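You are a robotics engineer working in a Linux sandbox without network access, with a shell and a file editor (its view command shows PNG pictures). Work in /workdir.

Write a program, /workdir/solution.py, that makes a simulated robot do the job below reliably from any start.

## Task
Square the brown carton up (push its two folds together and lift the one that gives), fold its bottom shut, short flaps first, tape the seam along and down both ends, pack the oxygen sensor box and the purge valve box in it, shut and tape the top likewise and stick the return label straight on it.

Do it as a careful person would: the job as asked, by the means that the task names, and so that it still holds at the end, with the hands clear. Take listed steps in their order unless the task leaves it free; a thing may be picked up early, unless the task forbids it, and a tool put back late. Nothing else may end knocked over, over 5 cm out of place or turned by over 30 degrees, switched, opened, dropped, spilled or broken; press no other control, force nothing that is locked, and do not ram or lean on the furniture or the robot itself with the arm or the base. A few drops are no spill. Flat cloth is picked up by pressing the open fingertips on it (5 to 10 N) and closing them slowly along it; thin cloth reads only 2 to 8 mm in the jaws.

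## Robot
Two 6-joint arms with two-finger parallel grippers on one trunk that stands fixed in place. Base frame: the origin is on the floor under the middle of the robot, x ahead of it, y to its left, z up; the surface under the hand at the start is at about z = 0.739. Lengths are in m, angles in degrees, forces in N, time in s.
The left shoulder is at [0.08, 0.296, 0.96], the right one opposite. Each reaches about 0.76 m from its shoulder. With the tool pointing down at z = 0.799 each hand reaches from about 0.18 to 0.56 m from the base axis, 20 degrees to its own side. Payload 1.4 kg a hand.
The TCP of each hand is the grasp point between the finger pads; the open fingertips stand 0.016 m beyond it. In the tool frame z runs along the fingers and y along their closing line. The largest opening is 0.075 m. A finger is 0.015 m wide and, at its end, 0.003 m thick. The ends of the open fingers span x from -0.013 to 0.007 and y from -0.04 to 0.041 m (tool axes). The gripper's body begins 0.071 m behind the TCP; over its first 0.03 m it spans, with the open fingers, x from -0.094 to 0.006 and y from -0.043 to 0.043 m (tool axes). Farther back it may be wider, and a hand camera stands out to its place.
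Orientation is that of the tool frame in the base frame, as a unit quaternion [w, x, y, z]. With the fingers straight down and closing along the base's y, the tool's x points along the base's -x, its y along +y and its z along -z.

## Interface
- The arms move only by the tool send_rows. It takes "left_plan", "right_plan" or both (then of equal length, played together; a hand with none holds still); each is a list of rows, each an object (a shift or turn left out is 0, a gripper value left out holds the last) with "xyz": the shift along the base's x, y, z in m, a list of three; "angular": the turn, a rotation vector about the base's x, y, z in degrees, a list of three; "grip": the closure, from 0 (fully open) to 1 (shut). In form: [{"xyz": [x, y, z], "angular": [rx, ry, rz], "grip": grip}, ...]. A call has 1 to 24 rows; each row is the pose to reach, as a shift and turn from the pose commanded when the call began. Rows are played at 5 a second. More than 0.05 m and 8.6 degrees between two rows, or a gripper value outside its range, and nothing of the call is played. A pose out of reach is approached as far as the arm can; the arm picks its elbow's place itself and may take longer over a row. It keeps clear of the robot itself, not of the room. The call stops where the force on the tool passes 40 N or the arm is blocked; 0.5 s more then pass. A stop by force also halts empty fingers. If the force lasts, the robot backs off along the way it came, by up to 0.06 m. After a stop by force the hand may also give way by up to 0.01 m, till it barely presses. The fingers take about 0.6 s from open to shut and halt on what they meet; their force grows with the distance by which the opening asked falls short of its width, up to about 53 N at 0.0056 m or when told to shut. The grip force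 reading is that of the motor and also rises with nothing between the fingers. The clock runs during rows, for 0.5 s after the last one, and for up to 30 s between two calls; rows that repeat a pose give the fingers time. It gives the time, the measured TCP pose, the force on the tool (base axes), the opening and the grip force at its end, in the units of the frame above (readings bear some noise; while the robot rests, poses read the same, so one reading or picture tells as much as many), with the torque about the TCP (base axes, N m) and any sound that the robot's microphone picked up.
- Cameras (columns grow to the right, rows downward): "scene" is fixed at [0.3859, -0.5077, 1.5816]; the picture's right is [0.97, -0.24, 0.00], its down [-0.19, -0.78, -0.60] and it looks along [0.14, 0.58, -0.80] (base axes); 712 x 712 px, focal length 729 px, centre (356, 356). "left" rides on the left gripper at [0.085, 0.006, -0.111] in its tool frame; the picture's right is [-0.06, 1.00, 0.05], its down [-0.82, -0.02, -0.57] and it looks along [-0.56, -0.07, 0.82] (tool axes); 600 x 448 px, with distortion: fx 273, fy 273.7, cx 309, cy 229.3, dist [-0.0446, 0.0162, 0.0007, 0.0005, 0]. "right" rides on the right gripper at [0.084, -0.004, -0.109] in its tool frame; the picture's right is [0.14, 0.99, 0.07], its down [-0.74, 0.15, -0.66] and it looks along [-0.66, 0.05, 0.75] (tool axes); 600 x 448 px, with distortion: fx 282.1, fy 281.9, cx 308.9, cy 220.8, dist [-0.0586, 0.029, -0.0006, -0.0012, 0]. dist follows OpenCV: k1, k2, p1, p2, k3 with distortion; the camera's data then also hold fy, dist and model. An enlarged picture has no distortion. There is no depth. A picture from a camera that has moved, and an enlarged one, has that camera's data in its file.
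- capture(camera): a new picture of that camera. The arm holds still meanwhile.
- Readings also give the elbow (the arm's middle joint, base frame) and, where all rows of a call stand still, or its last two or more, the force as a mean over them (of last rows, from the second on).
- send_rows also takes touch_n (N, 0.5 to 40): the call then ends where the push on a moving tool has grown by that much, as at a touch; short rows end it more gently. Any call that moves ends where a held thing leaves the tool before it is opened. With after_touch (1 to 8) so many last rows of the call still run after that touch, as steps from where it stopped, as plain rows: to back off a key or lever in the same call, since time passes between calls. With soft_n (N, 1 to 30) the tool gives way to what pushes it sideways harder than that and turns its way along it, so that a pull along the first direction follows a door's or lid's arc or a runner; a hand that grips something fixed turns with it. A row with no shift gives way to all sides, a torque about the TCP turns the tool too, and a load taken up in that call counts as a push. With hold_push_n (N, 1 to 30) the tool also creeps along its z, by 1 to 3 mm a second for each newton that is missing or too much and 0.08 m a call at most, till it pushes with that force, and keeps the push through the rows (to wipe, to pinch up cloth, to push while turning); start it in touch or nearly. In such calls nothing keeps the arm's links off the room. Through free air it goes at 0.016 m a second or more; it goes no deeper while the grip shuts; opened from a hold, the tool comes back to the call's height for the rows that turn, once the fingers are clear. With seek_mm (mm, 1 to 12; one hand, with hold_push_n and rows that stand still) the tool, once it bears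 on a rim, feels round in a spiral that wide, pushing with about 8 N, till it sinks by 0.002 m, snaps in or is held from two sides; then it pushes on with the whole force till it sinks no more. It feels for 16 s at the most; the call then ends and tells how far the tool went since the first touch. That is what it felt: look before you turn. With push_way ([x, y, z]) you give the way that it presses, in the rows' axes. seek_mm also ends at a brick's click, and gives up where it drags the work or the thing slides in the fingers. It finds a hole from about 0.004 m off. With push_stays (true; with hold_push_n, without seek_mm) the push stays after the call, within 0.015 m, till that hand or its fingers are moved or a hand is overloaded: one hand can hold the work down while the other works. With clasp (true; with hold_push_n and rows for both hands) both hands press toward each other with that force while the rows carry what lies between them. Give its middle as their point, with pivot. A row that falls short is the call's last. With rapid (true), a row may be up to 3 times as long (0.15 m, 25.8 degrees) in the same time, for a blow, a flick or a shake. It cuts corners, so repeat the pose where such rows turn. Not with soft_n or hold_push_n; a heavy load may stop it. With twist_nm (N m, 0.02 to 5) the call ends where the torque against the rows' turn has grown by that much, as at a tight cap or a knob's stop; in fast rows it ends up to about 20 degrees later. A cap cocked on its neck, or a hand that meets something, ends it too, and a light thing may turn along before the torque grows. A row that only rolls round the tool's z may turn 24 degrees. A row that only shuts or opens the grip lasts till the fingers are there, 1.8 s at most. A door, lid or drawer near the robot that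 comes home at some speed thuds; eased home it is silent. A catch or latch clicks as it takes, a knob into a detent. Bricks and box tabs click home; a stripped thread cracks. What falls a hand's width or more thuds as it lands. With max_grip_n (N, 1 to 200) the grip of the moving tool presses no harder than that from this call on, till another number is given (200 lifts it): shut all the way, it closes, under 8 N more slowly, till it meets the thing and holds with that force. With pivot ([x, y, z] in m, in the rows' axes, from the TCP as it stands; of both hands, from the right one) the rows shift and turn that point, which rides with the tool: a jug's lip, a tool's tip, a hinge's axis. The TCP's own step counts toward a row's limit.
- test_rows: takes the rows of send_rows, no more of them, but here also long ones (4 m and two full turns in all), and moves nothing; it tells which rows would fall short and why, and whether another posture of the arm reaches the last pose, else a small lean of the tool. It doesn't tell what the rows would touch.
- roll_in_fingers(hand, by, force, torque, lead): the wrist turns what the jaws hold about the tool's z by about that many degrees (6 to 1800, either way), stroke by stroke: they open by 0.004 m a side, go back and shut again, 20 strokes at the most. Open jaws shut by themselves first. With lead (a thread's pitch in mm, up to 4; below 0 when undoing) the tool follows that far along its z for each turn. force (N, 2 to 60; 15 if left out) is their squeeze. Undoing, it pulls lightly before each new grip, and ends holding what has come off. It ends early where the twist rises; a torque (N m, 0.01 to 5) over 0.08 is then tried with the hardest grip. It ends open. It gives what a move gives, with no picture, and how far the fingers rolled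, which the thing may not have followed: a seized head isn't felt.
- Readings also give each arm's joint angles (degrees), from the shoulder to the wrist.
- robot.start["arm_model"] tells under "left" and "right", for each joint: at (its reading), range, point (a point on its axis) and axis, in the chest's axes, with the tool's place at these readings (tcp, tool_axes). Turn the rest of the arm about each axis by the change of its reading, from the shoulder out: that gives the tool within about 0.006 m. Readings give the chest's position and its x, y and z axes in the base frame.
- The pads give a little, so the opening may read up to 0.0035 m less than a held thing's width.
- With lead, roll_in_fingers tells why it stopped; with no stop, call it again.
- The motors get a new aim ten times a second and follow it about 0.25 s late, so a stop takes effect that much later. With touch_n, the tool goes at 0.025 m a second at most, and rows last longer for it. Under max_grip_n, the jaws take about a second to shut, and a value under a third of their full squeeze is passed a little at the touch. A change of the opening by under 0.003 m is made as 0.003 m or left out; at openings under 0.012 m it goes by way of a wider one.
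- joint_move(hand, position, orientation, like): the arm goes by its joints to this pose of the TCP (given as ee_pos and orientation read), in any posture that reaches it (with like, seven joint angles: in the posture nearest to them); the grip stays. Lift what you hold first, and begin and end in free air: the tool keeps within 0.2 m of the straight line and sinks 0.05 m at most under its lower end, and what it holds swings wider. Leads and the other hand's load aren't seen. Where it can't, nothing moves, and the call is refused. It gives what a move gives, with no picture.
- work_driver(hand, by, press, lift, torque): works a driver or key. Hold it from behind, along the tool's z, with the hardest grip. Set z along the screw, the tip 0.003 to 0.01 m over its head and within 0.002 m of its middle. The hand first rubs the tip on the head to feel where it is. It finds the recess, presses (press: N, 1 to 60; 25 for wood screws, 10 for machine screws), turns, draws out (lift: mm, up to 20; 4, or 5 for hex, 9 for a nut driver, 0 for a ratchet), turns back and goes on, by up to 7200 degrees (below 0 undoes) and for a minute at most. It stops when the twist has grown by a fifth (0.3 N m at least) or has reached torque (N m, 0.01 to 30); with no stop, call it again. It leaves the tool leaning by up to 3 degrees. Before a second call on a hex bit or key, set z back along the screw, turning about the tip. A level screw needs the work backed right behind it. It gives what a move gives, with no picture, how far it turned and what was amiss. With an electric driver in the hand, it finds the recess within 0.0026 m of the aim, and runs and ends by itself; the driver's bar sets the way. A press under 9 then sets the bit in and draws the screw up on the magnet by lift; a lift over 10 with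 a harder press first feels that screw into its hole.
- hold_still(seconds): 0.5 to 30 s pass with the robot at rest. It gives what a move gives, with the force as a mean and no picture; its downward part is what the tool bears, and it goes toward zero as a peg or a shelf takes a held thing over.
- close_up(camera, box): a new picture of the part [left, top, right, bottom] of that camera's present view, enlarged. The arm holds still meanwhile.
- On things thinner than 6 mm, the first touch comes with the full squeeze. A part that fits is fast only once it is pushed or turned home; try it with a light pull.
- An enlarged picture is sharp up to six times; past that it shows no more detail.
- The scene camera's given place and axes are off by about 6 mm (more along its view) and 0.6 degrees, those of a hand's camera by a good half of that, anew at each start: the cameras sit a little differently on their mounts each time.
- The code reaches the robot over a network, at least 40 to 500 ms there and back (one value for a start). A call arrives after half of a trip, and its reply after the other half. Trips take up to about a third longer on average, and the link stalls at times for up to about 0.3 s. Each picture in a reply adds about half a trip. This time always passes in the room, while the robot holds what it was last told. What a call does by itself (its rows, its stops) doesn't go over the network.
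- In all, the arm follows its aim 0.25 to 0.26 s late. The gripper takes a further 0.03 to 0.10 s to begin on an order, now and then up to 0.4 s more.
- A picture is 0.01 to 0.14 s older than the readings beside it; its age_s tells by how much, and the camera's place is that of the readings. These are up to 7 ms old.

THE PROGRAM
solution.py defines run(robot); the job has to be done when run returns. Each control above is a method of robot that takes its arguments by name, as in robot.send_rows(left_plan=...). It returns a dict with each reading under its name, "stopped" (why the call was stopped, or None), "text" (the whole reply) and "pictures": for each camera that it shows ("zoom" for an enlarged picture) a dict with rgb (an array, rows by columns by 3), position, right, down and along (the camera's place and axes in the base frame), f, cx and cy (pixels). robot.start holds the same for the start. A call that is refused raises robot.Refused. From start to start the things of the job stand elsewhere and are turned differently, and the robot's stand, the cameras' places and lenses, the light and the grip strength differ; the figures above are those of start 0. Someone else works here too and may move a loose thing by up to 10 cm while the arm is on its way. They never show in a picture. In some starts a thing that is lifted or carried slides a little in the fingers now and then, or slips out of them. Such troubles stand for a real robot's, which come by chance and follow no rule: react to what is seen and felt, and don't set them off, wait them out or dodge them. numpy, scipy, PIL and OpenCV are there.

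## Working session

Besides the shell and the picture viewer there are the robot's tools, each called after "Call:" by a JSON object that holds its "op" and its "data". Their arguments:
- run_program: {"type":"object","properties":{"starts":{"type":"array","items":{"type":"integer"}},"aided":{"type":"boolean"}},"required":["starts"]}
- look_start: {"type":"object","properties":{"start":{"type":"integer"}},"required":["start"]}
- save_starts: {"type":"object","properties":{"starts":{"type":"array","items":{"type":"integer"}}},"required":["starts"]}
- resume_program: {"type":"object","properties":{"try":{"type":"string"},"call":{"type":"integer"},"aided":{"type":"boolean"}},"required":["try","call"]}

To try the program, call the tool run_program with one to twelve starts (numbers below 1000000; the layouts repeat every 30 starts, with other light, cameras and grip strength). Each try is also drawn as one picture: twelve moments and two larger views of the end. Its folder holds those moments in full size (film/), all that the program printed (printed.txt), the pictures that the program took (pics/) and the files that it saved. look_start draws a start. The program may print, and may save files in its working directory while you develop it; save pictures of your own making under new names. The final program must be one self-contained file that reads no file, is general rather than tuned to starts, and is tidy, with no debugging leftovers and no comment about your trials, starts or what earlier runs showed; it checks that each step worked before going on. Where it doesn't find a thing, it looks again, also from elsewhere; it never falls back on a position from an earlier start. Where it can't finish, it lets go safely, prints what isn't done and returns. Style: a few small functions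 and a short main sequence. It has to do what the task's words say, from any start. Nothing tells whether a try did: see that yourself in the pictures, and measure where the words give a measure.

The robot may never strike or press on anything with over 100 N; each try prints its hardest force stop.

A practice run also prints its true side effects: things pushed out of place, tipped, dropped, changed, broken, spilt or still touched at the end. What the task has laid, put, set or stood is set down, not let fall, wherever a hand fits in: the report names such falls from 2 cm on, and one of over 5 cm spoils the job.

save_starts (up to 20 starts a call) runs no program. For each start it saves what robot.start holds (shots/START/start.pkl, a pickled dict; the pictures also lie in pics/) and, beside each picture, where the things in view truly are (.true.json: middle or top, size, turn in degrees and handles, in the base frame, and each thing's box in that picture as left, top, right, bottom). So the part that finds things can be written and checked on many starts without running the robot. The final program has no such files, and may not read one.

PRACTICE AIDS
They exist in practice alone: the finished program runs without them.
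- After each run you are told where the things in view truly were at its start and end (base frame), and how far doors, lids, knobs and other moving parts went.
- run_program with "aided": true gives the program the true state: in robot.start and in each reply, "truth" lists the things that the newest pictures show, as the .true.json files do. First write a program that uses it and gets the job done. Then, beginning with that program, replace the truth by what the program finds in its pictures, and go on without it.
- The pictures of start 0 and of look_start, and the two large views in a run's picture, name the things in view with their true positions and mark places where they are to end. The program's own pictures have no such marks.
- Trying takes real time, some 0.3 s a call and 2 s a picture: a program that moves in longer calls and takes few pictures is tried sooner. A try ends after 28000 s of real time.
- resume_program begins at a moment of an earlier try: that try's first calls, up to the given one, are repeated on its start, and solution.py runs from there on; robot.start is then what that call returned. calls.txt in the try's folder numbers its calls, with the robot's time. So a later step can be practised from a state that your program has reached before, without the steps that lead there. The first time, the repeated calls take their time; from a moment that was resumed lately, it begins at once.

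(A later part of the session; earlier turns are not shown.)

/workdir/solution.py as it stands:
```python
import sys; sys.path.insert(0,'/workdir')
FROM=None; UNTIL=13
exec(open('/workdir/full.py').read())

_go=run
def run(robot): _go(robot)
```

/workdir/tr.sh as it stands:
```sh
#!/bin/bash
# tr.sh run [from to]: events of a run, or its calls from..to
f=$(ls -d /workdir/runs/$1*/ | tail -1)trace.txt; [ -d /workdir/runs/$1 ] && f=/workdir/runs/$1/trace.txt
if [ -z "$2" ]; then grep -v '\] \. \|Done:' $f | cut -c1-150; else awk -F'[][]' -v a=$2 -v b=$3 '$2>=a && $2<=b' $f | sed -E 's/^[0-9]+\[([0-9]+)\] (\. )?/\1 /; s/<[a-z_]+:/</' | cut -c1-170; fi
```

```bash
cd /workdir && cat src/i_flaps.py src/j_tape.py
```

```text
# --------------------------------------------------------- folding the flaps

PUSH_OFF, CREASE_TORQUES = 0.005, (0.45, 0.3, 0.45, 0.3)


def plan_crease(bench, hand, square, side, most):
    """A pinch of a flap from above, in the frame of its crease, with which it can be tilted in that far."""
    stages = ((bench.carton, 0, 0.05, 0.04), (bench.carton, 0, 0, 0.04), (square, most, 0, 0), (square, most / 2, 0.05, 0.04))

    def grasp(x):
        return fingertip(vec(x[..., 2], -0.06, 0), aim(x[..., :1] * X + Y, np.sign(x[..., 1:2]) * X))

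    def cost(x):
        return x[:, 0] ** 2 + (x[:, 2] / 0.08) ** 2 + sum(
            risk(hand, carton.hinge(side, angle) @ shifted(grasp(x), -off * Y),
                 bench.blocks(carton.folded([side], angle)), None, width, (), 24) for carton, angle, off, width in stages)

    return grasp(search(cost, (-1.2, -1, -0.05), (1.2, 1, 0.05), 60, 4))


def crease(bench, hand, side, most):
    """Pinches a flap, draws the carton to its place by it and tilts it so far that it keeps half of that angle.
    Tells whether the flap was free to follow."""
    arms, carton, rest = bench.arms, bench.carton, bench.carton.flaps[side]
    square = Carton(bench.spots.top_up if carton.reversed().is_shut() else bench.spots.bottom_up, 90, carton.flaps)
    grasp = plan_crease(bench, hand, square, side, most)
    bench.withdraw(OTHER[hand])
    bench.go(hand, carton.hinge(side, rest) @ pose(-0.05 * Y) @ grasp, 0.5)
    arms.move(0.1, **{hand: carton.hinge(side, rest) @ grasp})
    if arms.grip(hand, 1) < 0.001:
        raise Failed("the hand missed the flap")
    arms.move(0.06, 20, **{hand: square.hinge(side, rest) @ grasp})
    arms.move(0.06, 30, push={hand: -5 * Z}, **{hand: list(square.hinge(side, np.linspace(rest, most, 7)) @ grasp)})
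    free = length(arms[hand].lag()) < 0.015
    if free:
        arms.robot.hold_still(seconds=4)
        rest = most / 2
    arms.move(0.06, 30, **{hand: list(square.hinge(side, np.linspace(most, rest, 4)[1:]) @ grasp)})
    arms.grip(hand, 0.5)
    arms.move(**{hand: square.hinge(side, rest) @ pose(-0.05 * Y) @ grasp})
    bench.carton = square.folded([side], rest)
    bench.see_carton()
    return free


class Fold:
    """One hand's way over the outside of a flap, in its own half and clear of the other hand's fold."""

    def __init__(self, bench, hand, side, radius, last, beside=None, ending=None):
        self.hand, self.side, self.radius, self.torque = hand, side, radius, CREASE_TORQUES[side]
        self.carton = Carton(bench.carton.frame, 90, bench.carton.flaps)
        self.angle = self.rest = bench.carton.flaps[side]
        self.angles = np.linspace(18, last, round(last / 18))
        outward = -self.carton.hinge(side, 0)[:3, 2]

        def wish(T, k):
            middles, radii = arm_balls(hand, solve_joints(hand, T)[0], 0.0)
            own_half = np.min(((middles - self.carton.frame[:3, 3]) @ outward - radii)[..., :HAND_BALLS], -1)
            return np.maximum(0, 0.6 - own_half / 0.015) ** 2 + (ending(T) if ending and self.angles[k] == last else 0)

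        scenes = [(bench.blocks(self.carton.folded((side, side - 2), angle)),
                   beside and bench.balls(beside.hand, beside.place(angle))) for angle in self.angles]
        self.path = plan_stroke(hand, [self.carton.on_flap(side, a, radius, PUSH_OFF) for a in self.angles], scenes, wish)

    def place(self, angle, off=PUSH_OFF):
        step = np.interp(angle, self.angles[[0, -1]], (0, len(self.path) - 1.001))
        lean = blend(self.path[int(step)], self.path[int(step) + 1], step % 1)[:3, :3]
        return fingertip(self.carton.on_flap(self.side, angle, self.radius, off), lean)

    def push(self):
        share = np.clip((self.angle - self.rest) / 14, 0, 1)
        return share * self.torque / self.radius * self.carton.hinge(self.side, self.angle)[:3, 2]

    def keeps_up(self, arms):
        """Learns how stiff the crease is from how far the fingertip lags."""
        lag, usual = arms[self.hand].lag(), CREASE_TORQUES[self.side]
        self.torque = max(0.4 * usual, self.torque + 11 * lag @ self.carton.hinge(self.side, self.angle)[:3, 2])
        if self.torque > 3.2 * usual or length(lag) > 0.04:
            raise Failed("a flap did not fold")
        return abs(lag @ self.carton.hinge(self.side, self.angle)[:3, 2]) < 0.006


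def bend(bench, folds, last):
    """Leads both fingertips round their creases together, so that their pushes balance."""
    arms, first = bench.arms, min(fold.rest for fold in folds)
    for fold in folds:
        bench.go(fold.hand, fold.place(fold.rest, 0.035), 1)
    arms.move(0.06, **{fold.hand: fold.place(fold.rest, 0.008) for fold in folds})
    for angle in np.linspace(min(first + 5, last), last, int((last - first) / 9) + 1):
        for fold in folds:
            fold.angle = max(fold.angle, angle)
        for _ in range(4):
            arms.move(0.06, push={fold.hand: fold.push() for fold in folds},
                      **{fold.hand: fold.place(fold.angle) for fold in folds})
            if all([fold.keeps_up(arms) for fold in folds]):
                break


def fold_short_flaps(bench):
    """Bends them just so far past level that they spring back to level."""
    for side in (LEFT, RIGHT):
        if bench.carton.flaps[side] < 18 and not crease(bench, "right", side, 58):
            for long_side in (BACK, FRONT):
                crease(bench, "left", long_side, -24)
            raise Failed("a long flap was in the way of a short one")
    for last in (158, 167, 175):
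        left = Fold(bench, "left", LEFT, 0.06, last)
        right = Fold(bench, "right", RIGHT, 0.06, last, left)
        bend(bench, (left, right), last)
        bench.arms.robot.hold_still(seconds=5)
        for angles in ((140, 120, 100), (75, 50)):
            bench.arms.move(0.08, **{fold.hand: [fold.place(angle) for angle in angles] for fold in (left, right)})
        bench.carton = left.carton.folded((LEFT, RIGHT), 92)
        bench.see_carton()
        if min(bench.carton.flaps[[LEFT, RIGHT]]) > 86:
            return
    raise Failed("the short flaps do not stay down")


def fold_long_flaps(bench):
    """Folds them and leaves the left hand on them, a finger on either side of the seam."""
    for side in (BACK, FRONT):
        if bench.carton.flaps[side] < 12:
            crease(bench, "left", side, 41)
    arms, face = bench.arms, bench.carton.face()

    def hold(across, tilt):
        return face @ fingertip(vec(0, across, PUSH_OFF), rot(X, -tilt) @ aim(X - Z, -X))

    holding = arm_balls("left", solve_joints("left", hold(0, 0))[0], 0.03)
    left = Fold(bench, "left", BACK, 0.066, 90, None, lambda T: np.sum((T - hold(0.02, 20))[:, :3, :3] ** 2, (1, 2)))
    right = Fold(bench, "right", FRONT, 0.054, 90, left, lambda T: risk("right", T, [], holding))
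    bend(bench, (left, right), 90)
    bench.carton = bench.carton.folded(range(4), 90)
    arms.move(0.03, push=dict(left=left.push(), right=1.3 * right.push()), left=hold(0.016, 8), right=right.place(90))
    arms.move(0.08, push=dict(left=left.push()), grips=dict(left=0.6), left=hold(0, 8))
    arms.move(0.02, 15, push=dict(left=1.7 * left.push()), left=hold(0, 0), right=right.place(90))
    arms.move(0.1, right=shifted(right.place(90) @ pose(-0.05 * Z), 0.02 * Z))
    arms.press(left=-22 * Z)
    view = bench.look("right", apply(face, 0.06 * X), face[:3, :3] @ (1, -0.2, 0.8), 0.3)
    if flap_is_up(view, bench.carton, FRONT) or flap_is_up(view, bench.carton, BACK):
        raise Failed("a long flap has sprung up")


# -------------------------------------------------------------------- taping

ROLLER, ROLLER_RADIUS = vec(0.1425, -0.051, 0), 0.012
GUN_BALLS = np.array([(0.04 + 0.026 * cosd(a), 0.009 + 0.026 * sind(a), 0, 0.032) for a in range(0, 360, 60)]
                     + [(x, -0.0175, 0, 0.02) for x in (-0.135, -0.1, -0.065)]
                     + [(0.105, -0.03, 0, 0.028), (0.1425, -0.051, 0.014, 0.013), (0.1425, -0.051, -0.014, 0.013)])
HUB, HUB_RADII = vec(0.0377, 0.0074, 0.0215), vec(0.0366, 0.0534)


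def gun_grasp(camera_way):
    """The hand's pose on the gun's handle, with its camera toward the roller (1) or away from it (-1)."""
    return fingertip(vec(-0.04 + 0.008 * camera_way, -0.0175, -0.016), aim(vec(0.35 - 0.25 * camera_way, 0, -1), camera_way * X))


def gun_risk(bench, frame, camera_way):
    blocks, T = bench.blocks(without=["gun"]), frame @ gun_grasp(camera_way)
    return sum(risk("right", shifted(T, up * Z), blocks, None, 0.05) for up in (0, 0.07))


def true_grasp(view, grasp):
    """How the hand holds the gun, going by the dark ring round its hub and by the rim of its tape roll."""
    spokes = HUB + (rot(Z, np.arange(0, 360, 5)) @ X)[:, None] * np.arange(0.01, 0.085, 0.00025)[:, None]
    x, rows = np.zeros(4), np.arange(len(spokes))

    def gun(x):
        return view.tool @ pose(x[:3], rot(Y, x[3])) @ inv(grasp)

    def misses(x):
        eye = pose(-HUB) @ inv(gun(x)) @ view.frame
        rays = view.bearings(marks) @ eye[:3, :3].T
        return 3000 * (length(eye[:3, 3] - rays * eye[2, 3] / rays[:, 2:]).reshape(-1, 2) - HUB_RADII).ravel()

    for _ in range(4):
        pixels = view.pixels(apply(gun(x), spokes))
        tones = sample(view.tones, pixels, np.nan)
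        darkness = np.nan_to_num(np.minimum(tones[:, :-16], tones[:, 16:]) - tones[:, 8:-8])[..., 0]
        ring, change = darkness.argmax(1), np.nan_to_num(length(tones[:, 11:-5] - tones[:, 5:-11]))
        rim = (change * (abs(np.arange(change.shape[1]) - ring[:, None] - 65) < 20)).argmax(1)
        marks = np.stack([pixels[rows, ring + 8], pixels[rows, rim + 8]], 1)[darkness.max(1) > 0.4 * darkness.max()]
        x = fit(misses, np.zeros(4), (0.01, 0.003, 0.01, 10), (10, 3, 1), x)
    if np.sum(abs(misses(x)) < 2) < 25:
        raise Failed("the tape gun has turned in the hand")
    return inv(gun(x)) @ view.tool


def hold_gun(bench, grasp):
    bench.loads["right"] = "gun", grasp
    bench.arms["right"].carry(4.4, apply(inv(grasp), 0.02 * X), apply(inv(grasp), ROLLER),
                              np.c_[apply(inv(grasp), GUN_BALLS[:, :3]), GUN_BALLS[:, 3]])


def take_gun(bench, camera_way):
    grasp = bench.reach_for("gun", "right", lambda: gun_grasp(camera_way()), 0.07, 0.2)
    bench.homes.setdefault("gun", bench.things["gun"][0])
    bench.take("gun", "right", grasp, 0.022, 200)
    hold_gun(bench, grasp)
    bench.arms.move(0.1, right=shifted(bench.arms["right"].goal, 0.04 * Z))


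def put_gun(bench, place):
    grasp = bench.loads["right"][1]
    bench.go("right", shifted(place @ grasp, 0.05 * Z))
    if grasp[0, 0] > 0:
        with suppress(Failed):
            grasp = true_grasp(View(bench.arms, "right"), grasp)
    bench.arms.move(0.06, right=[shifted(place @ grasp, 0.03 * Z), place @ grasp])
    bench.release("right", place, 0.052)
    bench.arms.move(right=shifted(place @ grasp, 0.07 * Z))


def move_gun(bench, place):
    take_gun(bench, lambda: min((-1, 1), key=lambda way: gun_risk(bench, np.array([bench.things["gun"][0], place]), way).sum()))
    put_gun(bench, place)


def park_gun(bench):
    """Sees to it that the gun lies out of the carton's way, and so that the hand can take it for taping."""
    frame = bench.things["gun"][0]
    if gun_risk(bench, frame, 1) + crowding(bench, "gun", frame, 0.02) > 0.7:
        move_gun(bench, free_place(bench, "gun", 0.035, (0.25, -0.78, 0), (0.55, -0.42, 100),
                                   lambda T: gun_risk(bench, T, 1) + gun_risk(bench, T, -1)))


def return_gun(bench):
    if not close_to(bench.things["gun"][0], bench.homes["gun"], 0.015, 8):
        move_gun(bench, bench.homes["gun"])
    bench.find("gun", "right", [])
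    if not close_to(bench.things["gun"][0], bench.homes["gun"], 0.025, 12):
        raise Failed("the tape gun is not back in its place")


def hold_beside_seam(bench, strokes):
    """Presses the carton down with the left hand, out of the way of the right one at these poses."""
    arms, face = bench.arms, bench.carton.face()
    blocks, (middles, radii) = bench.blocks(), bench.balls("right", *strokes)
    passing = middles, radii + 0.03 * (middles[:, 2] > face[2, 3] + 0.12)

    def hold(x):
        return fingertip(apply(face, vec(x[..., 0], x[..., 1], 0.002)), leaning(*x[..., 2:].T))

    x = search(lambda x: risk("left", hold(x), blocks, passing) + 0.3 * hold(x)[:, 2, 2],
               (-0.085, 0.05, -40, -70, -120), (0, 0.065, 50, 0, 60))
    arms.move(left=arms["left"].goal)
    arms.move(grips=dict(left=1), left=arms["left"].goal @ pose(-0.03 * Z))
    bench.go("left", shifted(hold(x), 0.02 * Z))
    arms.move(0.05, left=hold(x))
    arms.press(left=-22 * Z)


def tape_seam(bench):
    """Rolls the tape up the right end, along the seam and down the left end, and cuts it there."""
    arms, face, end, stray = bench.arms, bench.carton.face(), LONG / 2 + BOARD + ROLLER_RADIUS, np.zeros(3)

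    def gun(along, up, raised):
        return face @ pose((along, 0, up) - stray, rot(X, 90) @ rot(Z, -raised)) @ pose(-ROLLER) @ bench.loads["right"][1]

    def roll(push_along, push_up, *places):
        arms.move(0.05, push=dict(right=face[:3, :3] @ (push_along, 0, push_up)),
                  right=[gun(*place) for place in places] or [arms["right"].goal] * 2)
        stray[1] = 0.6 * stray[1] + 0.6 * (apply(inv(face), arms["right"].tip())[1] + 0.003)
        return "rip" in arms.reply.get("heard", "")

    bench.go("right", gun(end + 0.025, -0.05, 100))
    hold_gun(bench, true_grasp(View(arms, "right"), bench.loads["right"][1]))
    roll(0, 0, (end + 0.015, -0.05, 100))
    roll(0, 0, (end, -0.05, 100))
    begun = roll(-7, 0) or roll(-9, 0)
    if not (roll(-7.5, 0.6, (end, -0.008, 100)) or begun):
        raise Failed("the tape does not take")
    roll(-1, 0.3)
    roll(-0.3, 0, (end - 0.002, 0.004, 95), (end - 0.012, 0.014, 90), (end - 0.024, 0.014, 85))
    roll(0, -8)
    roll(-0.5, -8, (0.06, ROLLER_RADIUS, 80))
    seam = (0, ROLLER_RADIUS, 80), (-0.06, ROLLER_RADIUS, 78), (0.024 - end, ROLLER_RADIUS, 75)
    corner = (0.01 - end, ROLLER_RADIUS, 55), (-0.002 - end, 0.002, 40), (-end, -0.012, 35)
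    tail, cut = (-end, -0.05, 35), (-end, -0.047, 58)
    hold_beside_seam(bench, [gun(*place) for place in (*seam, *corner, tail, cut)])
    for place in seam:
        roll(-0.5, -8, place)
    roll(0, -0.5)
    roll(0, 0, *corner)
    roll(7, 0)
    roll(7, -0.5, tail)
    roll(3.5, 0, cut)
    roll(0, 0, (-end - 0.025, -0.047, 50))
    bench.withdraw("left")
    roll(0, 0, (-end - 0.03, 0.04, 50))


def seam_is_taped(bench):
    """Looks from both ends, and then from above, for a strip that is redder than the card beside it, or shines."""
    face, downs = bench.carton.face(), (-0.015, -0.025, -0.035)
    spots = np.array([(x, 0, 0) for x in np.linspace(-0.11, 0.11, 12)]
                     + [(end * (LONG / 2 + BOARD), 0, z) for end in (-1, 1) for z in downs])
    points = apply(face, spots[:, None] + vec(0, (-0.008, 0, 0.008, -0.05, -0.04, 0.04, 0.05), 0))
    taped = np.zeros(len(spots), bool)
    for along, steep in ((0.12, 0.7), (0, 2.5)):
        for hand, side in SIDE.items():
            view = bench.look(hand, apply(face, (-along * side, 0, -0.03)), face[:3, :3] @ (-side, 0, steep), 0.25)
            pixels = view.pixels(points)
            tones = np.log(sample(cv2.GaussianBlur(view.rgb, (0, 0), 1.5), pixels) + 6.0)
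            red, green, blue = (np.median(tones[:, :3], 1) - np.median(tones[:, 3:], 1)).T
            shown = (sample(view.hidden, pixels[:, 1], 1) == 0) & (side * spots[:, 0] < LONG / 2)
            taped |= shown & ((red - green > 0.06) | (blue > 0.15))
        if taped.all():
            return True
    return False


def shut_and_tape(bench):
    park_gun(bench)
    fold_long_flaps(bench)
    take_gun(bench, lambda: 1)
    tape_seam(bench)
    put_gun(bench, bench.things["gun"][0])
    bench.see_carton()
    if not (bench.carton.is_shut() and seam_is_taped(bench)):
        raise Failed("the seam is not taped from end to end")
    bench.carton = bench.carton.folded(range(4), 90)
```

```bash
cd /workdir && cat src/b_arm.py && cat ed.py && sed -n 1,40p whole.py
```

```text
# ---------------------------------------------------------------- kinematics

SIDE = {"left": 1.0, "right": -1.0}
OTHER = {"left": "right", "right": "left"}
SHOULDER_AHEAD, UPPER_ARM, FOREARM, WRIST_LINK = 0.02, 0.264, vec(0.245, 0, 0.06), 0.074
WRIST_TO_TCP = vec(0.044, 0, 0.1663)
FINGER_END = vec(0, 0, 0.016)
TOOL_AT_ZERO = np.column_stack([-Z, Y, X])
JOINT_AXES = (Z, Y, Y, Y, -Z, X)
JOINT_LOW, JOINT_HIGH = vec(-148, -88, 2, -88, -88, -118), vec(173, 118, 175, 88, 88, 118)
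LINK_MASSES = ((1, 1.4, (0, 0, 0.13)), (2, 1.0, (0.12, 0, 0.05)), (3, 0.45, (0.06, 0, 0.03)),
               (4, 0.4, (0.03, 0, 0)), (6, 0.65, (-0.03, 0, -0.09)))
JOINT_STIFFNESS = np.radians(vec(78, 78, 78, 10.5, 10.5, 10.5))


def arm_foot(hand):
    return vec(0.06, 0.3 * SIDE[hand], 0.96)


def link_frames(hand, q):
    """Frames at the six joints and at the TCP; q is counted alike on both arms."""
    frames = [pose(arm_foot(hand))]
    shifts = (0 * X, SHOULDER_AHEAD * X, UPPER_ARM * Z, FOREARM, WRIST_LINK * X, 0 * X)
    for shift, axis, angle in zip(shifts, JOINT_AXES, np.moveaxis(q - vec(0, 0, 90, 0, 0, 0), -1, 0)):
        frames.append(frames[-1] @ pose(shift, rot(axis, angle)))
    return frames[1:] + [frames[-1] @ pose(TOOL_AT_ZERO @ WRIST_TO_TCP, TOOL_AT_ZERO)]


def tool_pose(hand, q):
    return link_frames(hand, q)[-1]


def solve_joints(hand, T):
    """Joint angles for a tool pose, and the degrees left to the nearest limit (below 0: out of reach)."""
    wrist = apply(T, -WRIST_TO_TCP) - arm_foot(hand)
    yaw = heading(wrist)
    R = rot(Z, -yaw) @ T[..., :3, :3] @ TOOL_AT_ZERO.T
    pitch = wrap(angle_of(-R[..., 2, 0], R[..., 0, 0]) - 60) + 60
    swing = -np.degrees(np.arcsin(np.clip(R[..., 1, 0], -1, 1)))
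    roll = angle_of(-R[..., 1, 2], R[..., 1, 1])
    out = length(wrist[..., :2]) - SHOULDER_AHEAD - WRIST_LINK * cosd(pitch)
    up = wrist[..., 2] + WRIST_LINK * sind(pitch)
    span, fore = np.hypot(out, up), length(FOREARM)
    bend = np.degrees(np.arccos(np.clip((span ** 2 - UPPER_ARM ** 2 - fore ** 2) / (2 * UPPER_ARM * fore), -1, 1)))
    lean = angle_of(out, up) - angle_of(fore * sind(bend), UPPER_ARM + fore * cosd(bend))
    elbow = bend + angle_of(FOREARM[2], FOREARM[0])
    q = vec(yaw, lean, elbow, pitch + 90 - lean - elbow, swing, roll)
    return q, np.minimum(np.minimum(q - JOINT_LOW, JOINT_HIGH - q).min(-1), (UPPER_ARM + fore - 0.002 - span) * 500)


def within_reach(hand, T):
    """The pose itself, or the nearest one that keeps the joints off their limits."""
    q, spare = solve_joints(hand, T)
    if spare >= 1:
        return T
    low, high = np.maximum(JOINT_LOW + 1.5, vec(-180, -180, 29, -180, -180, -180)), JOINT_HIGH - 1.5

    def miss(joints):
        return difference(tool_pose(hand, joints), T) * vec(1000, 1000, 1000, 0.5, 0.5, 0.5)

    return tool_pose(hand, least_squares(miss, np.clip(q, low + 1, high - 1), bounds=(low, high), xtol=1e-4).x)


def joint_torques(frames, point, force, link=5):
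    """What a force at a point of a link does to the joints before it."""
    axes = np.array([F[:3, :3] @ axis for F, axis in zip(frames, JOINT_AXES)])
    levers = point - np.array([F[:3, 3] for F in frames[:6]])
    return np.sum(np.cross(levers, force) * axes, axis=1) * (np.arange(6) <= link)


def weight_torques(frames):
    return sum(joint_torques(frames, apply(frames[link], at), -9.81 * mass * Z, link) for link, mass, at in LINK_MASSES)


def joint_give(load, way):
    """Degrees by which the links lie off their motors: they sag under load and have some play."""
    return (vec(0.04, 0.045, 0.01, 0.2, 0.25, 0.6) * load + vec(0, 0, 0, 0.08, 0.15, 0.03) * np.tanh(load / 0.05)
            - vec(0.18, 0.04, 0, 0, 0.04, 0.03) * way)


def joint_lag(load, way):
    """Degrees by which friction keeps the motors behind their aim."""
    return way * (vec(0.25, 0.23, 0.48, 0.18, 0.44, 0.4) + vec(0, 0.055, 0, 0.22, 0, 0) * abs(load)) \
        - vec(0, 0.018, 0.008, 0, 0, 0) * load


def read_joints(reply, hand):
    a, s = reply[hand + "_joint angles"], -SIDE[hand]
    return vec(s * a[0], a[1], a[3], a[4], s * (a[5] - 90), s * a[6])


def read_pose(reply, hand):
    w, x, y, z = reply[hand + "_orientation"]
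    return pose(reply[hand + "_ee_pos"], Rotation.from_quat([x, y, z, w]).as_matrix())


def camera_pose(picture):
    axes = np.column_stack([picture[axis] for axis in ("right", "down", "along")])
    return pose(picture["position"], Rotation.from_matrix(axes).as_matrix())


# -------------------------------------------------------------------- motion

def too_long(step):
    return length(step[:3]) > 0.0495 or length(step[3:]) > 8.55


class Arm:
    """What is known of one arm: its errors, where it is meant to be and what it was told."""

    def __init__(self, hand, reply):
        self.hand, self.zero, self.eye, self.stand = hand, np.zeros(6), np.eye(4), np.eye(4)
        self.way, self.trim, self.push = np.zeros(6), np.zeros(6), np.zeros(3)
        self.told = self.goal = read_pose(reply, hand)
        self.mount, self.cast, self.unsure = np.eye(4), np.zeros(3, np.float32), False
        self.carry()
        self.note(reply)

    def carry(self, weight=0.0, middle=FINGER_END, end=FINGER_END, balls=()):
        """Tells what the hand holds, in the tool's frame: its weight, its working end and its shape."""
        self.weight, self.middle, self.end, self.held = weight, middle, end, balls

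    def burden(self, frames):
        return joint_torques(frames, apply(frames[6], self.middle), -self.weight * Z) \
            + joint_torques(frames, apply(frames[6], self.end), -self.push)

    def note(self, reply):
        self.read = read_pose(reply, self.hand)
        self.force, self.width = np.array(reply[self.hand + "_wrist_force"]), reply[self.hand + "_grip_width"]

    def joints(self):
        """The links' true angles, but for the errors of their zeros."""
        q = solve_joints(self.hand, self.read)[0]
        frames = link_frames(self.hand, q)
        return q + joint_give(weight_torques(frames) + self.burden(frames), self.way)

    def at(self):
        return self.stand @ tool_pose(self.hand, self.joints() + self.zero)

    def as_read(self, T):
        return tool_pose(self.hand, solve_joints(self.hand, inv(self.stand) @ T)[0] - self.zero)

    def tip(self):
        return apply(self.at(), self.end)

    def lag(self):
        return apply(self.goal, self.end) - self.tip()

    def order_for(self, T, push):
        """The pose to ask for, so that the hand truly gets to T and pushes with that force there."""
        q, before = (solve_joints(self.hand, inv(self.stand) @ place)[0] for place in (T, self.goal))
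        frames = link_frames(self.hand, q)
        self.way = np.clip(self.way + (q - before) / 0.12, -1, 1)
        self.goal, self.push = T, push
        burden = self.burden(frames)
        load = weight_torques(frames) + burden
        motors = q - self.zero - joint_give(load, self.way) + joint_lag(load, self.way) - burden / JOINT_STIFFNESS + self.trim
        return within_reach(self.hand, tool_pose(self.hand, motors))


class Arms(dict):
    """Moves the hands through true poses in the base frame."""

    def __init__(self, robot):
        super().__init__({hand: Arm(hand, robot.start) for hand in HANDS})
        self.robot = robot

    def play(self, waiting, grips, options):
        """Sends rows of ordered poses, in as many calls as it takes."""
        hands = list(waiting[0])
        while waiting:
            origin = {hand: self[hand].told for hand in hands}
            plans, last = {hand: [] for hand in hands}, {hand: np.zeros(6) for hand in hands}
            while waiting and all(len(plans[hand]) < 24 and length(last[hand][3:]) < 160 for hand in hands):
                row = {hand: difference(T, origin[hand]) for hand, T in waiting[0].items()}
                if any(too_long(row[hand] - last[hand]) for hand in hands):
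                    waiting.insert(0, {hand: blend(self[hand].told, T, 0.5) for hand, T in waiting[0].items()})
                    continue
                for hand, T in waiting.pop(0).items():
                    self[hand].told, last[hand] = T, row[hand]
                    closure = {"grip": float(grips[hand])} if grips and hand in grips else {}
                    plans[hand].append({"xyz": row[hand][:3].tolist(), "angular": row[hand][3:].tolist(), **closure})
            self.reply = self.robot.send_rows(**{hand + "_plan": rows for hand, rows in plans.items()}, **options)
            before = {hand: arm.read for hand, arm in self.items()}
            for arm in self.values():
                arm.note(self.reply)
            stopped = self.reply["stopped"] or ("out of reach" if "out of reach" in self.reply["text"] else None)
            if stopped:
                for hand in HANDS if self.reply["stopped"] else hands:
                    arm = self[hand]
                    arm.told, arm.push = arm.read if hand in hands else before[hand], np.zeros(3)
                    arm.goal, arm.unsure = arm.at(), True
                raise (Slipped if "left the tool" in stopped else Stopped)(stopped.split(";")[0])

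    def move(self, speed=0.15, spin=38.0, grips=None, push=None, left=None, right=None, **options):
        """Moves one hand or both through poses, in straight lines and in step with each other."""
        goals = {hand: [goal] if isinstance(goal, np.ndarray) else list(goal)
                 for hand, goal in zip(HANDS, (left, right)) if goal is not None}
        paths = {hand: [self[hand].goal] for hand in goals}
        for k in range(max(len(goal) for goal in goals.values())):
            legs = {hand: (paths[hand][-1], goal[min(k, len(goal) - 1)]) for hand, goal in goals.items()}
            gaps = [difference(B, A) for A, B in legs.values()]
            seconds = max(max(length(gap[:3]) / speed, length(gap[3:]) / spin) for gap in gaps)
            steps = max(1, int(np.ceil(5 * seconds - 1e-6)))
            for hand, (A, B) in legs.items():
                paths[hand] += [blend(A, B, (i + 1) / steps) for i in range(steps)]
        orders = {}
        for hand, path in paths.items():
            forces = np.linspace(self[hand].push, (push or {}).get(hand, np.zeros(3)), len(path))
            orders[hand] = [self[hand].order_for(T, force) for T, force in zip(path[1:], forces[1:])]
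        self.play([dict(zip(orders, row)) for row in zip(*orders.values())], grips, options)

    def settle(self, hand):
        """In free air: takes out the offset that a stop may have left between the orders and the arm."""
        arm = self[hand]
        miss = difference(arm.at(), arm.goal)
        if arm.unsure:
            arm.unsure = False
            arm.told = pose(arm.told[:3, 3] + miss[:3], from_turn(miss[3:]) @ arm.told[:3, :3])
            self.move(**{hand: [arm.goal] * 2})

    def swing(self, grips=None, **goals):
        """Goes to poses through free air, turning all joints evenly."""
        ends = {hand: [solve_joints(hand, T)[0] for T in (self[hand].goal, goal)] for hand, goal in goals.items()}
        steps = max(2, int(max(np.abs(b - a).max() for a, b in ends.values()) / 20) + 1)
        self.move(0.22, 40, grips, **{
            hand: [tool_pose(hand, a + (b - a) * i / steps) for i in range(1, steps)] + [goals[hand]]
            for hand, (a, b) in ends.items()})

    def press(self, **forces):
        self.move(push=forces, **{hand: [self[hand].goal] * 3 for hand in forces})

    def grip(self, hand, closure, **options):
        self.play([{hand: self[hand].told}], {hand: closure}, options)
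        return self[hand].width
def sub(f,a,b):
    f=f if f.endswith('.py') else '/workdir/src/'+f+'.py'
    s=open(f).read(); assert s.count(a)==1,(f,a,s.count(a)); open(f,'w').write(s.replace(a,b))
def put(f,name,new):
    """replaces a top-level function or class, or a method (name with 4 blanks before it)"""
    import re
    f='/workdir/src/'+f+'.py'; s=open(f).read(); ind=name[:len(name)-len(name.lstrip())]
    m=re.search(r'^%s(def|class) %s\b.*?(?=\n\n+ {0,%d}[^\s]|\Z)'%(ind,name.strip(),len(ind)),s,re.S|re.M); assert m,name
    open(f,'w').write((s[:m.start()]+new.strip('\n')+s[m.end():]).rstrip('\n')+'\n')
"""dry run of the whole job on recorded layouts: whole.py first last layouts..."""
import os; os.environ['OMP_NUM_THREADS']=os.environ['OPENBLAS_NUM_THREADS']='1'
exec(open('/workdir/off.py').read())
import time,glob
LAY=pickle.load(open('/workdir/cache/lay.pkl','rb')); OUT=[]
exec(open('/workdir/costs.py').read())
LIM={'way':0.9,'choose_spot':1,'free_place':1,'Fold':0.8,'plan_crease':1.5,'plan_box':2,'plan_rise':2,'lead':0.8,'plan_pinch':1,'slide':0.8,'plan_label':1,'hold_b':3.2,'':1}
def cost_note(what,hand,value):
    if value>=[l for k,l in LIM.items() if what.startswith(k)][0]: OUT.append(f"{what} {hand if isinstance(hand,str) or what in('plan_crease','plan_box_grasp') else ''} {value:.1f}")
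Bench.find=lambda *a:None
Bench.see_carton=lambda s,*a:[s.look(h,s.carton.frame[:3,3],vec(*SIDES[0])+0.5*SIDE[h]*Y,0.4) for h in HANDS]
View=lambda *a:None
def _take(s,name,hand,grasp,width,force): s.loads[hand]=name,grasp; s.arms.grip(hand,1-width/0.075)
Bench.take=_take
flap_is_up=lambda *a:False; read_flaps=lambda v,c:c; true_grasp=lambda v,g:g; seam_is_taped=lambda B:True
_play=Arms.play
def play(s,waiting,*a):
    worst=1
    for row in waiting[::2]+waiting[-1:]:
        b=[arm_balls(h,solve_joints(h,row.get(h,s[h].told))[0],s[h].width) for h in HANDS]
        d=length(b[0][0][24:,None]-b[1][0][24:])-b[0][1][24:,None]-b[1][1][24:]; worst=min(worst,d.min())
    if worst<0.012:
        f=sys._getframe(2); OUT.append(f'ARMS {f.f_back.f_code.co_name}:{f.f_back.f_lineno}/{f.f_code.co_name} {1000*worst:.0f}')
    return _play(s,waiting,*a)
Arms.play=play
_pr=print
def print(*a,**k):
    if a[:1]!=('ledge',): _pr(*a,**k)
def bench_of(s):
    C,things,E=LAY[s]; st=dev.start(s%20); R=FakeRobot(st); A=R.A=Arms(R)
    for h in HANDS: A[h].mount=inv(A[h].read)@camera_pose(st['pictures'][h])
    for f in sorted(glob.glob(f'/workdir/runs/1[0-9][0-9]_start{s}/step_0.pkl'))[-1:]:
        for h,a in pickle.load(open(f,'rb'))[2].items(): A[h].zero,A[h].stand=a['zero'],a['stand']; A[h].goal=A[h].at()
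    A.swing(dict(left=1,right=1),**{h:tool_pose(h,vec(*q)) for h,q in zip(HANDS,LOOKOUTS[-1])})
    B=Bench(A,C,E); B.things=dict(things)
    B.things['leaflet']=things['leaflet'][0]@turned(Y,-60)@pose((0.15,0,-0.02)),vec(0.15,0.22,0.02)
    B.things['feeder']=things['label'][0]@pose((0.026,0,-FEEDER[2])),FEEDER; B.spots=Spots(B); return B
if __name__=='__main__':
  for s in map(int,sys.argv[2:]):
    t0=time.time(); OUT.clear(); B=bench_of(s)
```

```bash
cd /workdir && cat src/l_label.py && cat build.sh go.sh && ./tr.sh 118_start5 250 280
```

```text
# ----------------------------------------------------------------- labelling

PINCH = vec(-0.043, 0, 0)


def laying_down(place):
    """The label's frames on its way onto a place: its far end, which droops, comes down first."""
    stops = ((-0.04, 0.09, 8), (-0.016, 0.075, 8), (-0.016, 0.066, 8), (-0.034, 0.04, 5), (-0.042, 0.008, 3))
    return [place @ pose((along, 0, height), rot(Y, slope)) @ pose(-PINCH) for along, height, slope in stops]


def plan_label_grasp(bench, label, place):
    """A pinch of the label's free end that suits both the feeder and the place."""
    blocks, widths = bench.blocks(), (0.04, 0.04, 0, 0, 0, 0.01)
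    frames = [label, label @ pose(-0.04 * X), label @ pose((-0.03, 0, 0.1))] + laying_down(place)[::2]

    def grasp(x):
        return fingertip(PINCH, rot(Z, x[..., 0]) @ rot(Y, x[..., 1]) @ aim(X, np.sign(x[..., 2:]) * Y))

    def cost(x):
        return sum(risk("left", frame @ grasp(x), blocks, None, width, (), 12) for frame, width in zip(frames, widths)) \
            + (x[:, 0] / 70) ** 2 + ((x[:, 1] - 22) / 35) ** 2

    x = search(cost, (-70, 15, -1), (70, 50, 1), 60, 5)
    return grasp(x)


def dab(bench, points):
    """Presses the right fingertip on points of the carton, one after the other, and stays on the last."""
    arms, scene = bench.arms, (bench.blocks(), bench.balls("left"))
    for T in plan_stroke("right", points, [scene] * len(points), lambda T, k: 1 + T[:, 2, 2]):
        if arms["right"].push.any():
            arms.move(right=shifted(arms["right"].goal, 0.02 * Z))
        bench.go("right", shifted(T, 0.02 * Z), 1)
        arms.move(0.05, right=T)
        arms.press(right=-8 * Z)


def peel_label(bench, place):
    """Pinches the end of the label that juts out of the feeder and lifts it off; gives the grasp."""
    arms, fed = bench.arms, bench.things["feeder"][0] @ pose((-0.026, 0, FEEDER[2]))
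    bench.things["label"] = fed, LABEL
    bench.find("label", "left", [], 0.12)
    label = bench.things.pop("label")[0]
    label[2, 3] = fed[2, 3]
    grasp = plan_label_grasp(bench, label, place)
    bench.go("left", label @ pose(-0.04 * X) @ grasp, 0.48)
    arms.move(0.05, left=label @ grasp)
    if length(arms["left"].lag()) > 0.007:
        raise Failed("the fingers did not get round the label")
    arms.move(0.015, grips=dict(left=0.87), left=shifted(label @ grasp, 0.012 * Z))
    arms.grip("left", 1)
    drooping = apply(inv(grasp) @ pose(PINCH, rot(Y, 15)), vec((0.03, 0.06, 0.085), 0, 0))
    arms["left"].carry(balls=np.c_[drooping, np.full(3, 0.035)])
    arms.move(0.05, left=[label @ pose(shift) @ grasp for shift in ((-0.01, 0, 0.02), (-0.03, 0, 0.1))])
    return grasp


def stick_label(bench):
    if not close_to(bench.carton.frame, bench.spots.top_up, 0.025, 15):
        shift_carton(bench, bench.spots.top_up)
    arms, place = bench.arms, bench.carton.face() @ pose(0.043 * Y)
    grasp = peel_label(bench, place)
    way = [frame @ grasp for frame in laying_down(place)]
    bench.go("left", way[0])
    arms.move(0.05, left=way[1:])
    arms["left"].carry()
    dab(bench, [apply(place, (0.03, 0, 0.002))])
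    arms.grip("left", 0.85)
    arms.move(0.04, left=shifted(way[-1], place[:3, :3] @ (-0.048, 0, 0.004)))
    bench.withdraw("left")
    dab(bench, apply(place, [(along, across, 0.002) for along in (0.045, 0, -0.045) for across in (-0.024, 0.024)]))
    bench.withdraw("right")
    bench.things["label"] = place, LABEL
    bench.find("label", "left", [], 0.08)
    if not close_to(bench.things["label"][0], place, 0.03, 8):
        raise Failed("the label is not straight on the carton")
#!/bin/bash
cd /workdir && python3 -c "
import glob
open('solution.py','w').write(''.join(open(f).read() for f in sorted(glob.glob('src/*.py'))))" && python3 -c "import solution" && wc -l solution.py
#!/bin/bash
# go.sh UNTIL [run step]
F=None; [ -n "$2" ] && F="('$2',$3)" && python3 -c "import pickle;print('call',pickle.load(open('/workdir/runs/$2/step_$3.pkl','rb'))[0])"
printf "import sys; sys.path.insert(0,'/workdir')\nFROM=$F; UNTIL=$1\nexec(open('/workdir/full.py').read())\n$4\n_go=run\ndef run(robot): _go(robot)\n" > /workdir/solution.py
250 fold_long_flaps:138<174 off 3 -4 0, 0 0 -1 op 88 fl 75 93 74 94 | 15 2 15 F 4 0 2 ; 7 3 13 F -1 -1 3 
251 fold_long_flaps:139<174 off 3 -4 0, 0 0 -1 op 88 fl 75 93 71 94 | 15 1 16 F 4 -3 3 ; 7 3 13 F 0 -1 3 
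252 fold_long_flaps:140<174 off 2 -5 0, 0 0 -1 op 88 fl 60 93 70 94 | 14 -1 18 F 5 -3 2 ; -1 1 -1 F 1 1 -1 
253 fold_long_flaps:141<174 off -6 -9 0, 0 0 -1 op 88 fl 57 93 78 94 | 2 5 -1 F 3 0 23 ; -1 1 -1 F 0 2 -2 
254 go:152<176 off -6 -9 0, 0 0 -1 op 88 fl 57 93 78 94 | 2 5 -1 F 2 -1 24 ; -4 6 0 F -4 5 0 
255 go:152<176 off -6 -9 0, 0 0 -1 op 88 fl 57 93 78 94 | 2 5 -1 F 3 0 23 ; 1 0 0 F -2 3 0 
257 go:152<220 off -6 -9 0, 0 0 -1 op 88 fl 57 93 78 94 | 2 5 -1 F 2 0 24 ; 0 -2 0 F -4 3 0 
258 found gun 0.87 gun off -1 1 1, -0 tilt 0
259 reach_for:224<55 off -6 -9 0, 0 0 -1 op 88 fl 57 93 78 94 | 2 5 -1 F 2 0 22 ; -1 0 1 F 1 0 1 
260 take:230<57 off -6 -9 0, 0 0 -1 op 88 fl 57 93 78 94 | 2 5 -1 F 3 0 23 ; -2 0 -1 F 2 -3 0 gun off 2 -1 2, -0 tilt 0 
261 take_gun:59<175 off -7 -9 0, 0 0 -1 op 88 fl 57 93 78 94 | 2 5 -1 F 2 0 24 ; 1 -3 2 F -4 2 -5 gun off 1 -1 2, -0 tilt 1 
262 go:152<125 off -7 -9 0, 0 0 0 op 88 fl 57 93 78 94 | 2 5 -1 F 2 1 24 ; 7 -27 24 F 5 -3 -4 gun off 1 0 1, -30 tilt 67 
263 go:152<125 off -7 -9 0, 0 0 0 op 88 fl 57 93 78 94 | 2 5 -1 F 3 0 22 ; 3 0 1 F 6 -3 -4 gun off 1 0 1, -80 tilt 89 
265 roll:120<127 off -7 -10 0, 0 0 0 op 88 fl 57 93 78 94 | 2 5 -1 F 2 0 23 ; 0 1 -2 F 0 1 -6 gun off 1 0 -8, -80 tilt 87 
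266 roll:120<128 off -7 -10 0, 0 0 0 op 88 fl 57 93 78 94 | 2 5 -1 F 2 -1 24 ; 6 -3 4 F 3 -1 -4 gun off 0 0 -8, -81 tilt 88 
267 roll:120<129 off -7 -9 0, 0 0 0 op 88 fl 57 93 79 94 | 1 5 -2 F 2 0 22 ; 6 -2 3 F 10 -6 -4 gun off 0 0 -9, -81 tilt 88 rip
268 roll:120<130 off -7 -9 0, 0 0 0 op 88 fl 58 93 79 94 | 1 6 -2 F 2 0 22 ; 1 -2 -5 F 4 -5 -6 gun off 0 2 -7, -80 tilt 87 rip
269 roll:120<132 off -7 -9 0, 0 0 0 op 88 fl 58 93 79 94 | 1 5 -2 F 3 0 23 ; 0 -1 0 F 3 -1 -5 gun off 0 3 -7, -80 tilt 87 
270 roll:120<133 off -7 -9 0, 0 0 0 op 88 fl 58 93 79 94 | 1 5 -2 F 2 -1 24 ; 10 2 12 F 4 1 -1 gun off 0 0 -10, 84 tilt 89 
271 roll:120<134 off -17 -13 -1, 0 0 2 op 88 fl 63 93 91 94 | -9 0 -7 F 0 1 25 ; -1 -3 -4 F -2 -3 5 gun off 1 0 -9, 84 tilt 86 
272 roll:120<135 off -17 -13 -1, 0 0 2 op 88 fl 63 93 90 94 | -8 1 -7 F 2 1 22 ; 3 -2 -2 F 3 0 4 gun off 0 0 -10, 80 tilt 87 
272 cost hold_beside_seam [ -0.08   0.06  14.24 -58.26 -54.76] 2.36
273 hold_beside_seam:105<139 off -15 -11 -1, 0 0 2 op 88 fl 62 93 90 94 | -1 3 -3 F -2 3 0 ; 3 0 -2 F 2 0 3 gun off 0 0 -10, 80 tilt 87 
274 hold_beside_seam:106<139 off -12 -9 0, 0 0 2 op 88 fl 53 93 90 94 | -1 -1 2 F 1 -2 0 ; 3 0 -2 F 2 0 4 gun off 0 1 -10, 80 tilt 87 
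275 go:152<107 off -12 -9 0, 0 0 2 op 88 fl 53 93 90 94 | 1 0 0 F 4 -3 0 ; 3 0 -2 F 2 -2 3 gun off 0 1 -10, 80 tilt 87 
276 hold_beside_seam:108<139 off -12 -9 0, 0 0 2 op 88 fl 53 93 90 94 | 1 0 2 F 1 -2 2 ; 3 0 -2 F 0 1 4 gun off 0 1 -10, 80 tilt 87 
277 hold_beside_seam:109<139 off -12 -9 0, 0 0 2 op 88 fl 53 93 90 94 | -3 1 -6 F 0 -2 22 ; 3 0 -2 F 2 0 3 gun off 0 1 -10, 80 tilt 87 
278 roll:120<141 off -11 -9 0, 0 0 2 op 88 fl 53 93 90 94 | -3 1 -6 F 0 0 22 ; 2 -3 -2 F 2 -1 3 gun off 0 1 -10, 80 tilt 87 snap
279 roll:120<141 off -11 -9 0, 0 0 2 op 88 fl 53 93 90 94 | -3 1 -6 F 0 -1 22 ; 1 -3 -2 F 2 0 3 gun off -1 1 -9, 78 tilt 87 
280 roll:120<141 off -11 -8 0, 0 0 2 op 88 fl 53 93 90 94 | -3 1 -6 F 1 -1 22 ; 2 -4 -2 F 0 -2 2 gun off -1 1 -10, 74 tilt 87 
```

```bash
cd /workdir && ./tr.sh 118_start5 225 250; echo; ./tr.sh 118_start4 | head -60; cat tr.sh
```

```text
225 fold_long_flaps:141<174 off 2 0 0, 0 0 0 op 89 fl 90 93 90 94 | -3 2 -7 F 0 0 22 ; 0 1 1 F 0 0 -1 
226 go:152<176 off 2 0 0, 0 0 0 op 89 fl 90 93 90 94 | -3 2 -7 F 0 0 20 ; -9 13 -2 F -3 3 0 
227 go:152<176 off 2 0 0, 0 0 0 op 89 fl 90 93 90 94 | -3 2 -7 F -1 1 21 ; 0 1 1 F 1 -1 0 
228 ! Trouble: a long flap has sprung up
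229 let_go:25 off 2 0 0, 0 0 0 op 89 fl 78 93 77 94 | 9 -7 19 F -2 2 1 ; 0 0 1 F -2 1 0 
230 let_go:32 off 2 0 0, 0 0 0 op 89 fl 77 93 77 94 | 9 -8 21 F 0 0 1 ; 0 0 1 F -1 1 1 
231 let_go:34 off -1 3 0, 0 0 0 op 88 fl 53 93 53 94 | -2 1 3 F -4 3 -4 ; 0 0 1 F 0 2 0 
232 let_go:25 off -1 3 0, 0 0 0 op 88 fl 53 93 53 94 | -2 1 3 F -2 2 -2 ; 0 0 0 F 1 -2 0 
233 let_go:32 off -1 3 0, 0 0 0 op 88 fl 53 93 53 94 | -2 1 3 F -3 2 -2 ; 0 0 0 F -1 0 0 
234 let_go:34 off -1 3 0, 0 0 0 op 88 fl 53 93 53 94 | -2 1 3 F -3 2 -2 ; 3 0 -3 F 3 -3 0 
235 go:152<163 off -1 3 0, 0 0 0 op 88 fl 53 93 53 94 | -1 0 0 F 1 -1 -1 ; 3 0 -3 F 0 -1 -1 
235 cost way<withdraw right 0/14  spare -1  1.85
236 go:152<163 off -1 3 0, 0 0 0 op 88 fl 53 93 53 94 | -1 0 0 F 1 0 1 ; 82 -22 -20 F 4 -2 1 
237 go:152<163 off -1 3 0, 0 0 0 op 88 fl 53 93 53 94 | -1 0 0 F 1 0 0 ; -1 0 0 F 2 -1 1 
238 go:152<176 off -1 3 0, 0 0 0 op 88 fl 53 93 53 94 | 0 1 -2 F -2 1 -2 ; -1 0 0 F 2 0 1 
239 go:152<176 off -1 3 0, 0 0 0 op 88 fl 53 93 53 94 | 0 1 -2 F -2 1 -2 ; -1 0 -1 F 0 1 1 
241 seen 0.78 off 1 -1 0, 0 0 0 op 88 fl 53 93 53 94 / 88 fl 90 90 90 90
242 go:152<89 off 3 -5 0, 0 0 0 op 88 fl 53 93 62 94 | -1 1 3 F -2 2 1 ; -1 0 -1 F 1 1 0 
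243 go:152<89 off 4 -3 0, 0 0 -1 op 88 fl 58 93 62 94 | 0 1 3 F -2 2 1 ; 2 -1 1 F 2 -1 0 
244 bend:90<135 off 4 -3 0, 0 0 -1 op 88 fl 73 93 71 94 | 6 -4 16 F 1 0 3 ; 7 2 12 F 0 -1 3 
245 bend:95<135 off 4 -3 0, 0 0 -1 op 88 fl 75 93 73 94 | 7 -4 17 F -3 1 4 ; 7 3 13 F 0 -1 3 
246 bend:95<135 off 4 -3 0, 0 0 -1 op 88 fl 75 93 74 94 | 7 -4 16 F 0 0 4 ; 7 3 13 F -1 -1 4 
247 bend:95<135 off 4 -3 0, 0 0 -1 op 88 fl 75 93 74 94 | 7 -4 16 F 1 0 2 ; 7 3 13 F -1 -1 4 
248 bend:95<135 off 4 -3 0, 0 0 -1 op 88 fl 75 93 74 94 | 7 -4 16 F 1 0 4 ; 7 3 13 F -1 -1 4 
249 fold_long_flaps:137<174 off 4 -3 0, 0 0 -1 op 88 fl 75 93 76 94 | 7 -4 15 F 6 -2 2 ; 7 3 13 F -1 -1 2 
250 fold_long_flaps:138<174 off 3 -4 0, 0 0 -1 op 88 fl 75 93 74 94 | 15 2 15 F 4 0 2 ; 7 3 13 F -1 -1 3 

0[24] calibrated [ 8.  5. -6.] [0.  0.  0.9]
0[24] found green 0.95 green off 1 0 -2, -1 tilt 0
0[24] found blue 0.97 blue off -1 0 0, -1 tilt 0
0[24] found label 0.93 label off -1 -1 -2, 1 tilt 0
0[24] found gun 0.86 gun off 1 0 2, 1 tilt 0
0[24] STEP setting the boxes aside
0[26] found blue 0.87 blue off -2 0 -1, -1 tilt 0
1[35] STEP laying the tape gun ready
1[37] found gun 0.85 gun off 12 -1 -2, 0 tilt 0
2[45] STEP squaring the carton up
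2[49] seen 0.97 off 0 -1 0, 0 0 0 op 2 fl 0 0 0 0 / 2 fl 0 0 0 0
2[63] seen 0.95 off 0 -1 1, 0 0 0 op 2 fl 0 0 0 0 / 2 fl 0 0 0 0
2[78] seen 0.93 off 0 -2 1, 0 0 0 op 2 fl 0 0 0 0 / 2 fl 0 0 0 0
2[89] ! [89] right hand out of reach, approached as far as the arm can row 3 (row 3: the arm would meet the robot's body; short by 0.007 m and 1.0 deg
2[89] ! Trouble: out of reach
2[104] seen 0.97 off 0 0 0, 0 0 0 op 2 fl 0 0 0 -1 / 2 fl 0 0 0 0
2[108] seen 0.97 off 0 -1 0, 0 0 0 op 2 fl 0 0 0 -1 / 2 fl 0 0 0 0
2[122] seen 0.98 off 0 -1 0, 0 0 0 op 2 fl 0 0 0 -1 / 2 fl 0 0 0 0
2[133] ! ledge 2.6
2[134] ! ledge 2.6
2[144] seen 0.86 off -1 0 0, 0 0 0 op 92 fl 0 2 0 0 / 92 fl 0 0 0 0
3[144] STEP standing it on its end
3[157] seen 0.74 off -1 0 0, 0 0 0 op 86 fl 0 1 0 0 / 86 fl 0 4 0 0
4[157] STEP folding the bottom's short flaps
4[157] cost plan_crease [-0.37  0.28  0.03] 1.08
4[174] seen 0.77 off 0 1 0, 0 0 0 op 87 fl -1 1 0 28 / 87 fl 0 4 0 29
4[174] cost plan_crease [ 0.36 -0.05 -0.03] 1.21
4[192] seen 0.88 off 0 1 0, 0 0 0 op 88 fl -1 30 0 28 / 89 fl 0 32 0 28
4[222] seen 0.78 off 0 0 0, 0 0 0 op 89 fl -1 92 0 96 / 89 fl 0 92 0 96
5[222] STEP shutting and taping the bottom
5[222] cost plan_crease [-0.82  0.25  0.02] 0.78
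5[236] seen 0.74 off 0 0 0, 0 0 0 op 90 fl -1 92 20 96 / 90 fl 0 92 20 96
5[236] cost plan_crease [ 0.7  -0.46 -0.02] 1.11
5[250] seen 0.75 off -1 0 0, 0 0 0 op 90 fl 20 92 20 96 / 90 fl 16 92 24 96
5[277] found gun 0.84 gun off 0 2 2, 1 tilt 0
5[291] cost hold_beside_seam [ -0.08   0.06  15.71 -57.8  -44.32] 2.35
5[321] seen 0.87 off 0 0 0, 0 0 0 op 89 fl 90 95 90 96 / 90 fl 90 90 90 90
6[326] STEP turning the carton over
6[339] seen 0.98 off -1 0 0, 0 0 0 op 91 fl 1 0 0 0 / 91 fl 0 0 0 0
6[353] seen 0.91 off -1 0 0, 0 0 0 op 91 fl 1 0 0 0 / 91 fl 0 0 0 0
6[366] seen 0.81 off -1 0 0, 0 0 0 op 91 fl 1 0 1 0 / 91 fl 0 0 0 0
7[366] STEP packing the purge valve box
7[367] cost plan_box_grasp [-0.62  8.25 -1.84  0.91  0.57] 1.70
7[369] found green 0.89 green off 2 -2 -2, -0 tilt 0
7[380] found green 0.83 green off -2 -2 5, -1 tilt 0
7[380] cost plan_box_grasp [-0.99 10.83 -0.98  0.8   0.37] 2.41
7[382] found green 0.70 green off 2 -1 0, -1 tilt 0
7[393] found green 0.86 green off 1 -1 1, -1 tilt 0
8[393] STEP packing the oxygen sensor box
8[394] cost plan_box_grasp [ 0.74 -0.22 -0.2   0.03  0.51] 0.89
8[397] found blue 0.91 blue off -1 -2 -1, -1 tilt 0
8[409] found blue 0.72 blue off 0 0 1, -0 tilt 0
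9[409] STEP folding the top's short flaps
9[409] cost plan_crease [-0.26  0.06  0.04] 0.81
9[424] seen 0.68 off 0 0 0, 0 0 0 op 91 fl 1 0 1 29 / 90 fl 0 0 0 29
9[424] cost plan_crease [ 0.11 -0.27 -0.04] 0.60
9[438] seen 0.73 off 0 0 0, 0 0 0 op 91 fl 1 29 1 29 / 91 fl 0 32 0 29
9[438] cost Fold left 8/9 spare 54 fing-things 4 0.63
9[467] seen 0.72 off 0 -1 0, 0 0 0 op 91 fl 1 94 1 96 / 91 fl 0 92 0 92
10[467] STEP shutting and taping the top
#!/bin/bash
# tr.sh run [from to]: events of a run, or its calls from..to
f=$(ls -d /workdir/runs/$1*/ | tail -1)trace.txt; [ -d /workdir/runs/$1 ] && f=/workdir/runs/$1/trace.txt
if [ -z "$2" ]; then grep -v '\] \. \|Done:' $f | cut -c1-150; else awk -F'[][]' -v a=$2 -v b=$3 '$2>=a && $2<=b' $f | sed -E 's/^[0-9]+\[([0-9]+)\] (\. )?/\1 /; s/<[a-z_]+:/</' | cut -c1-170; fi
```

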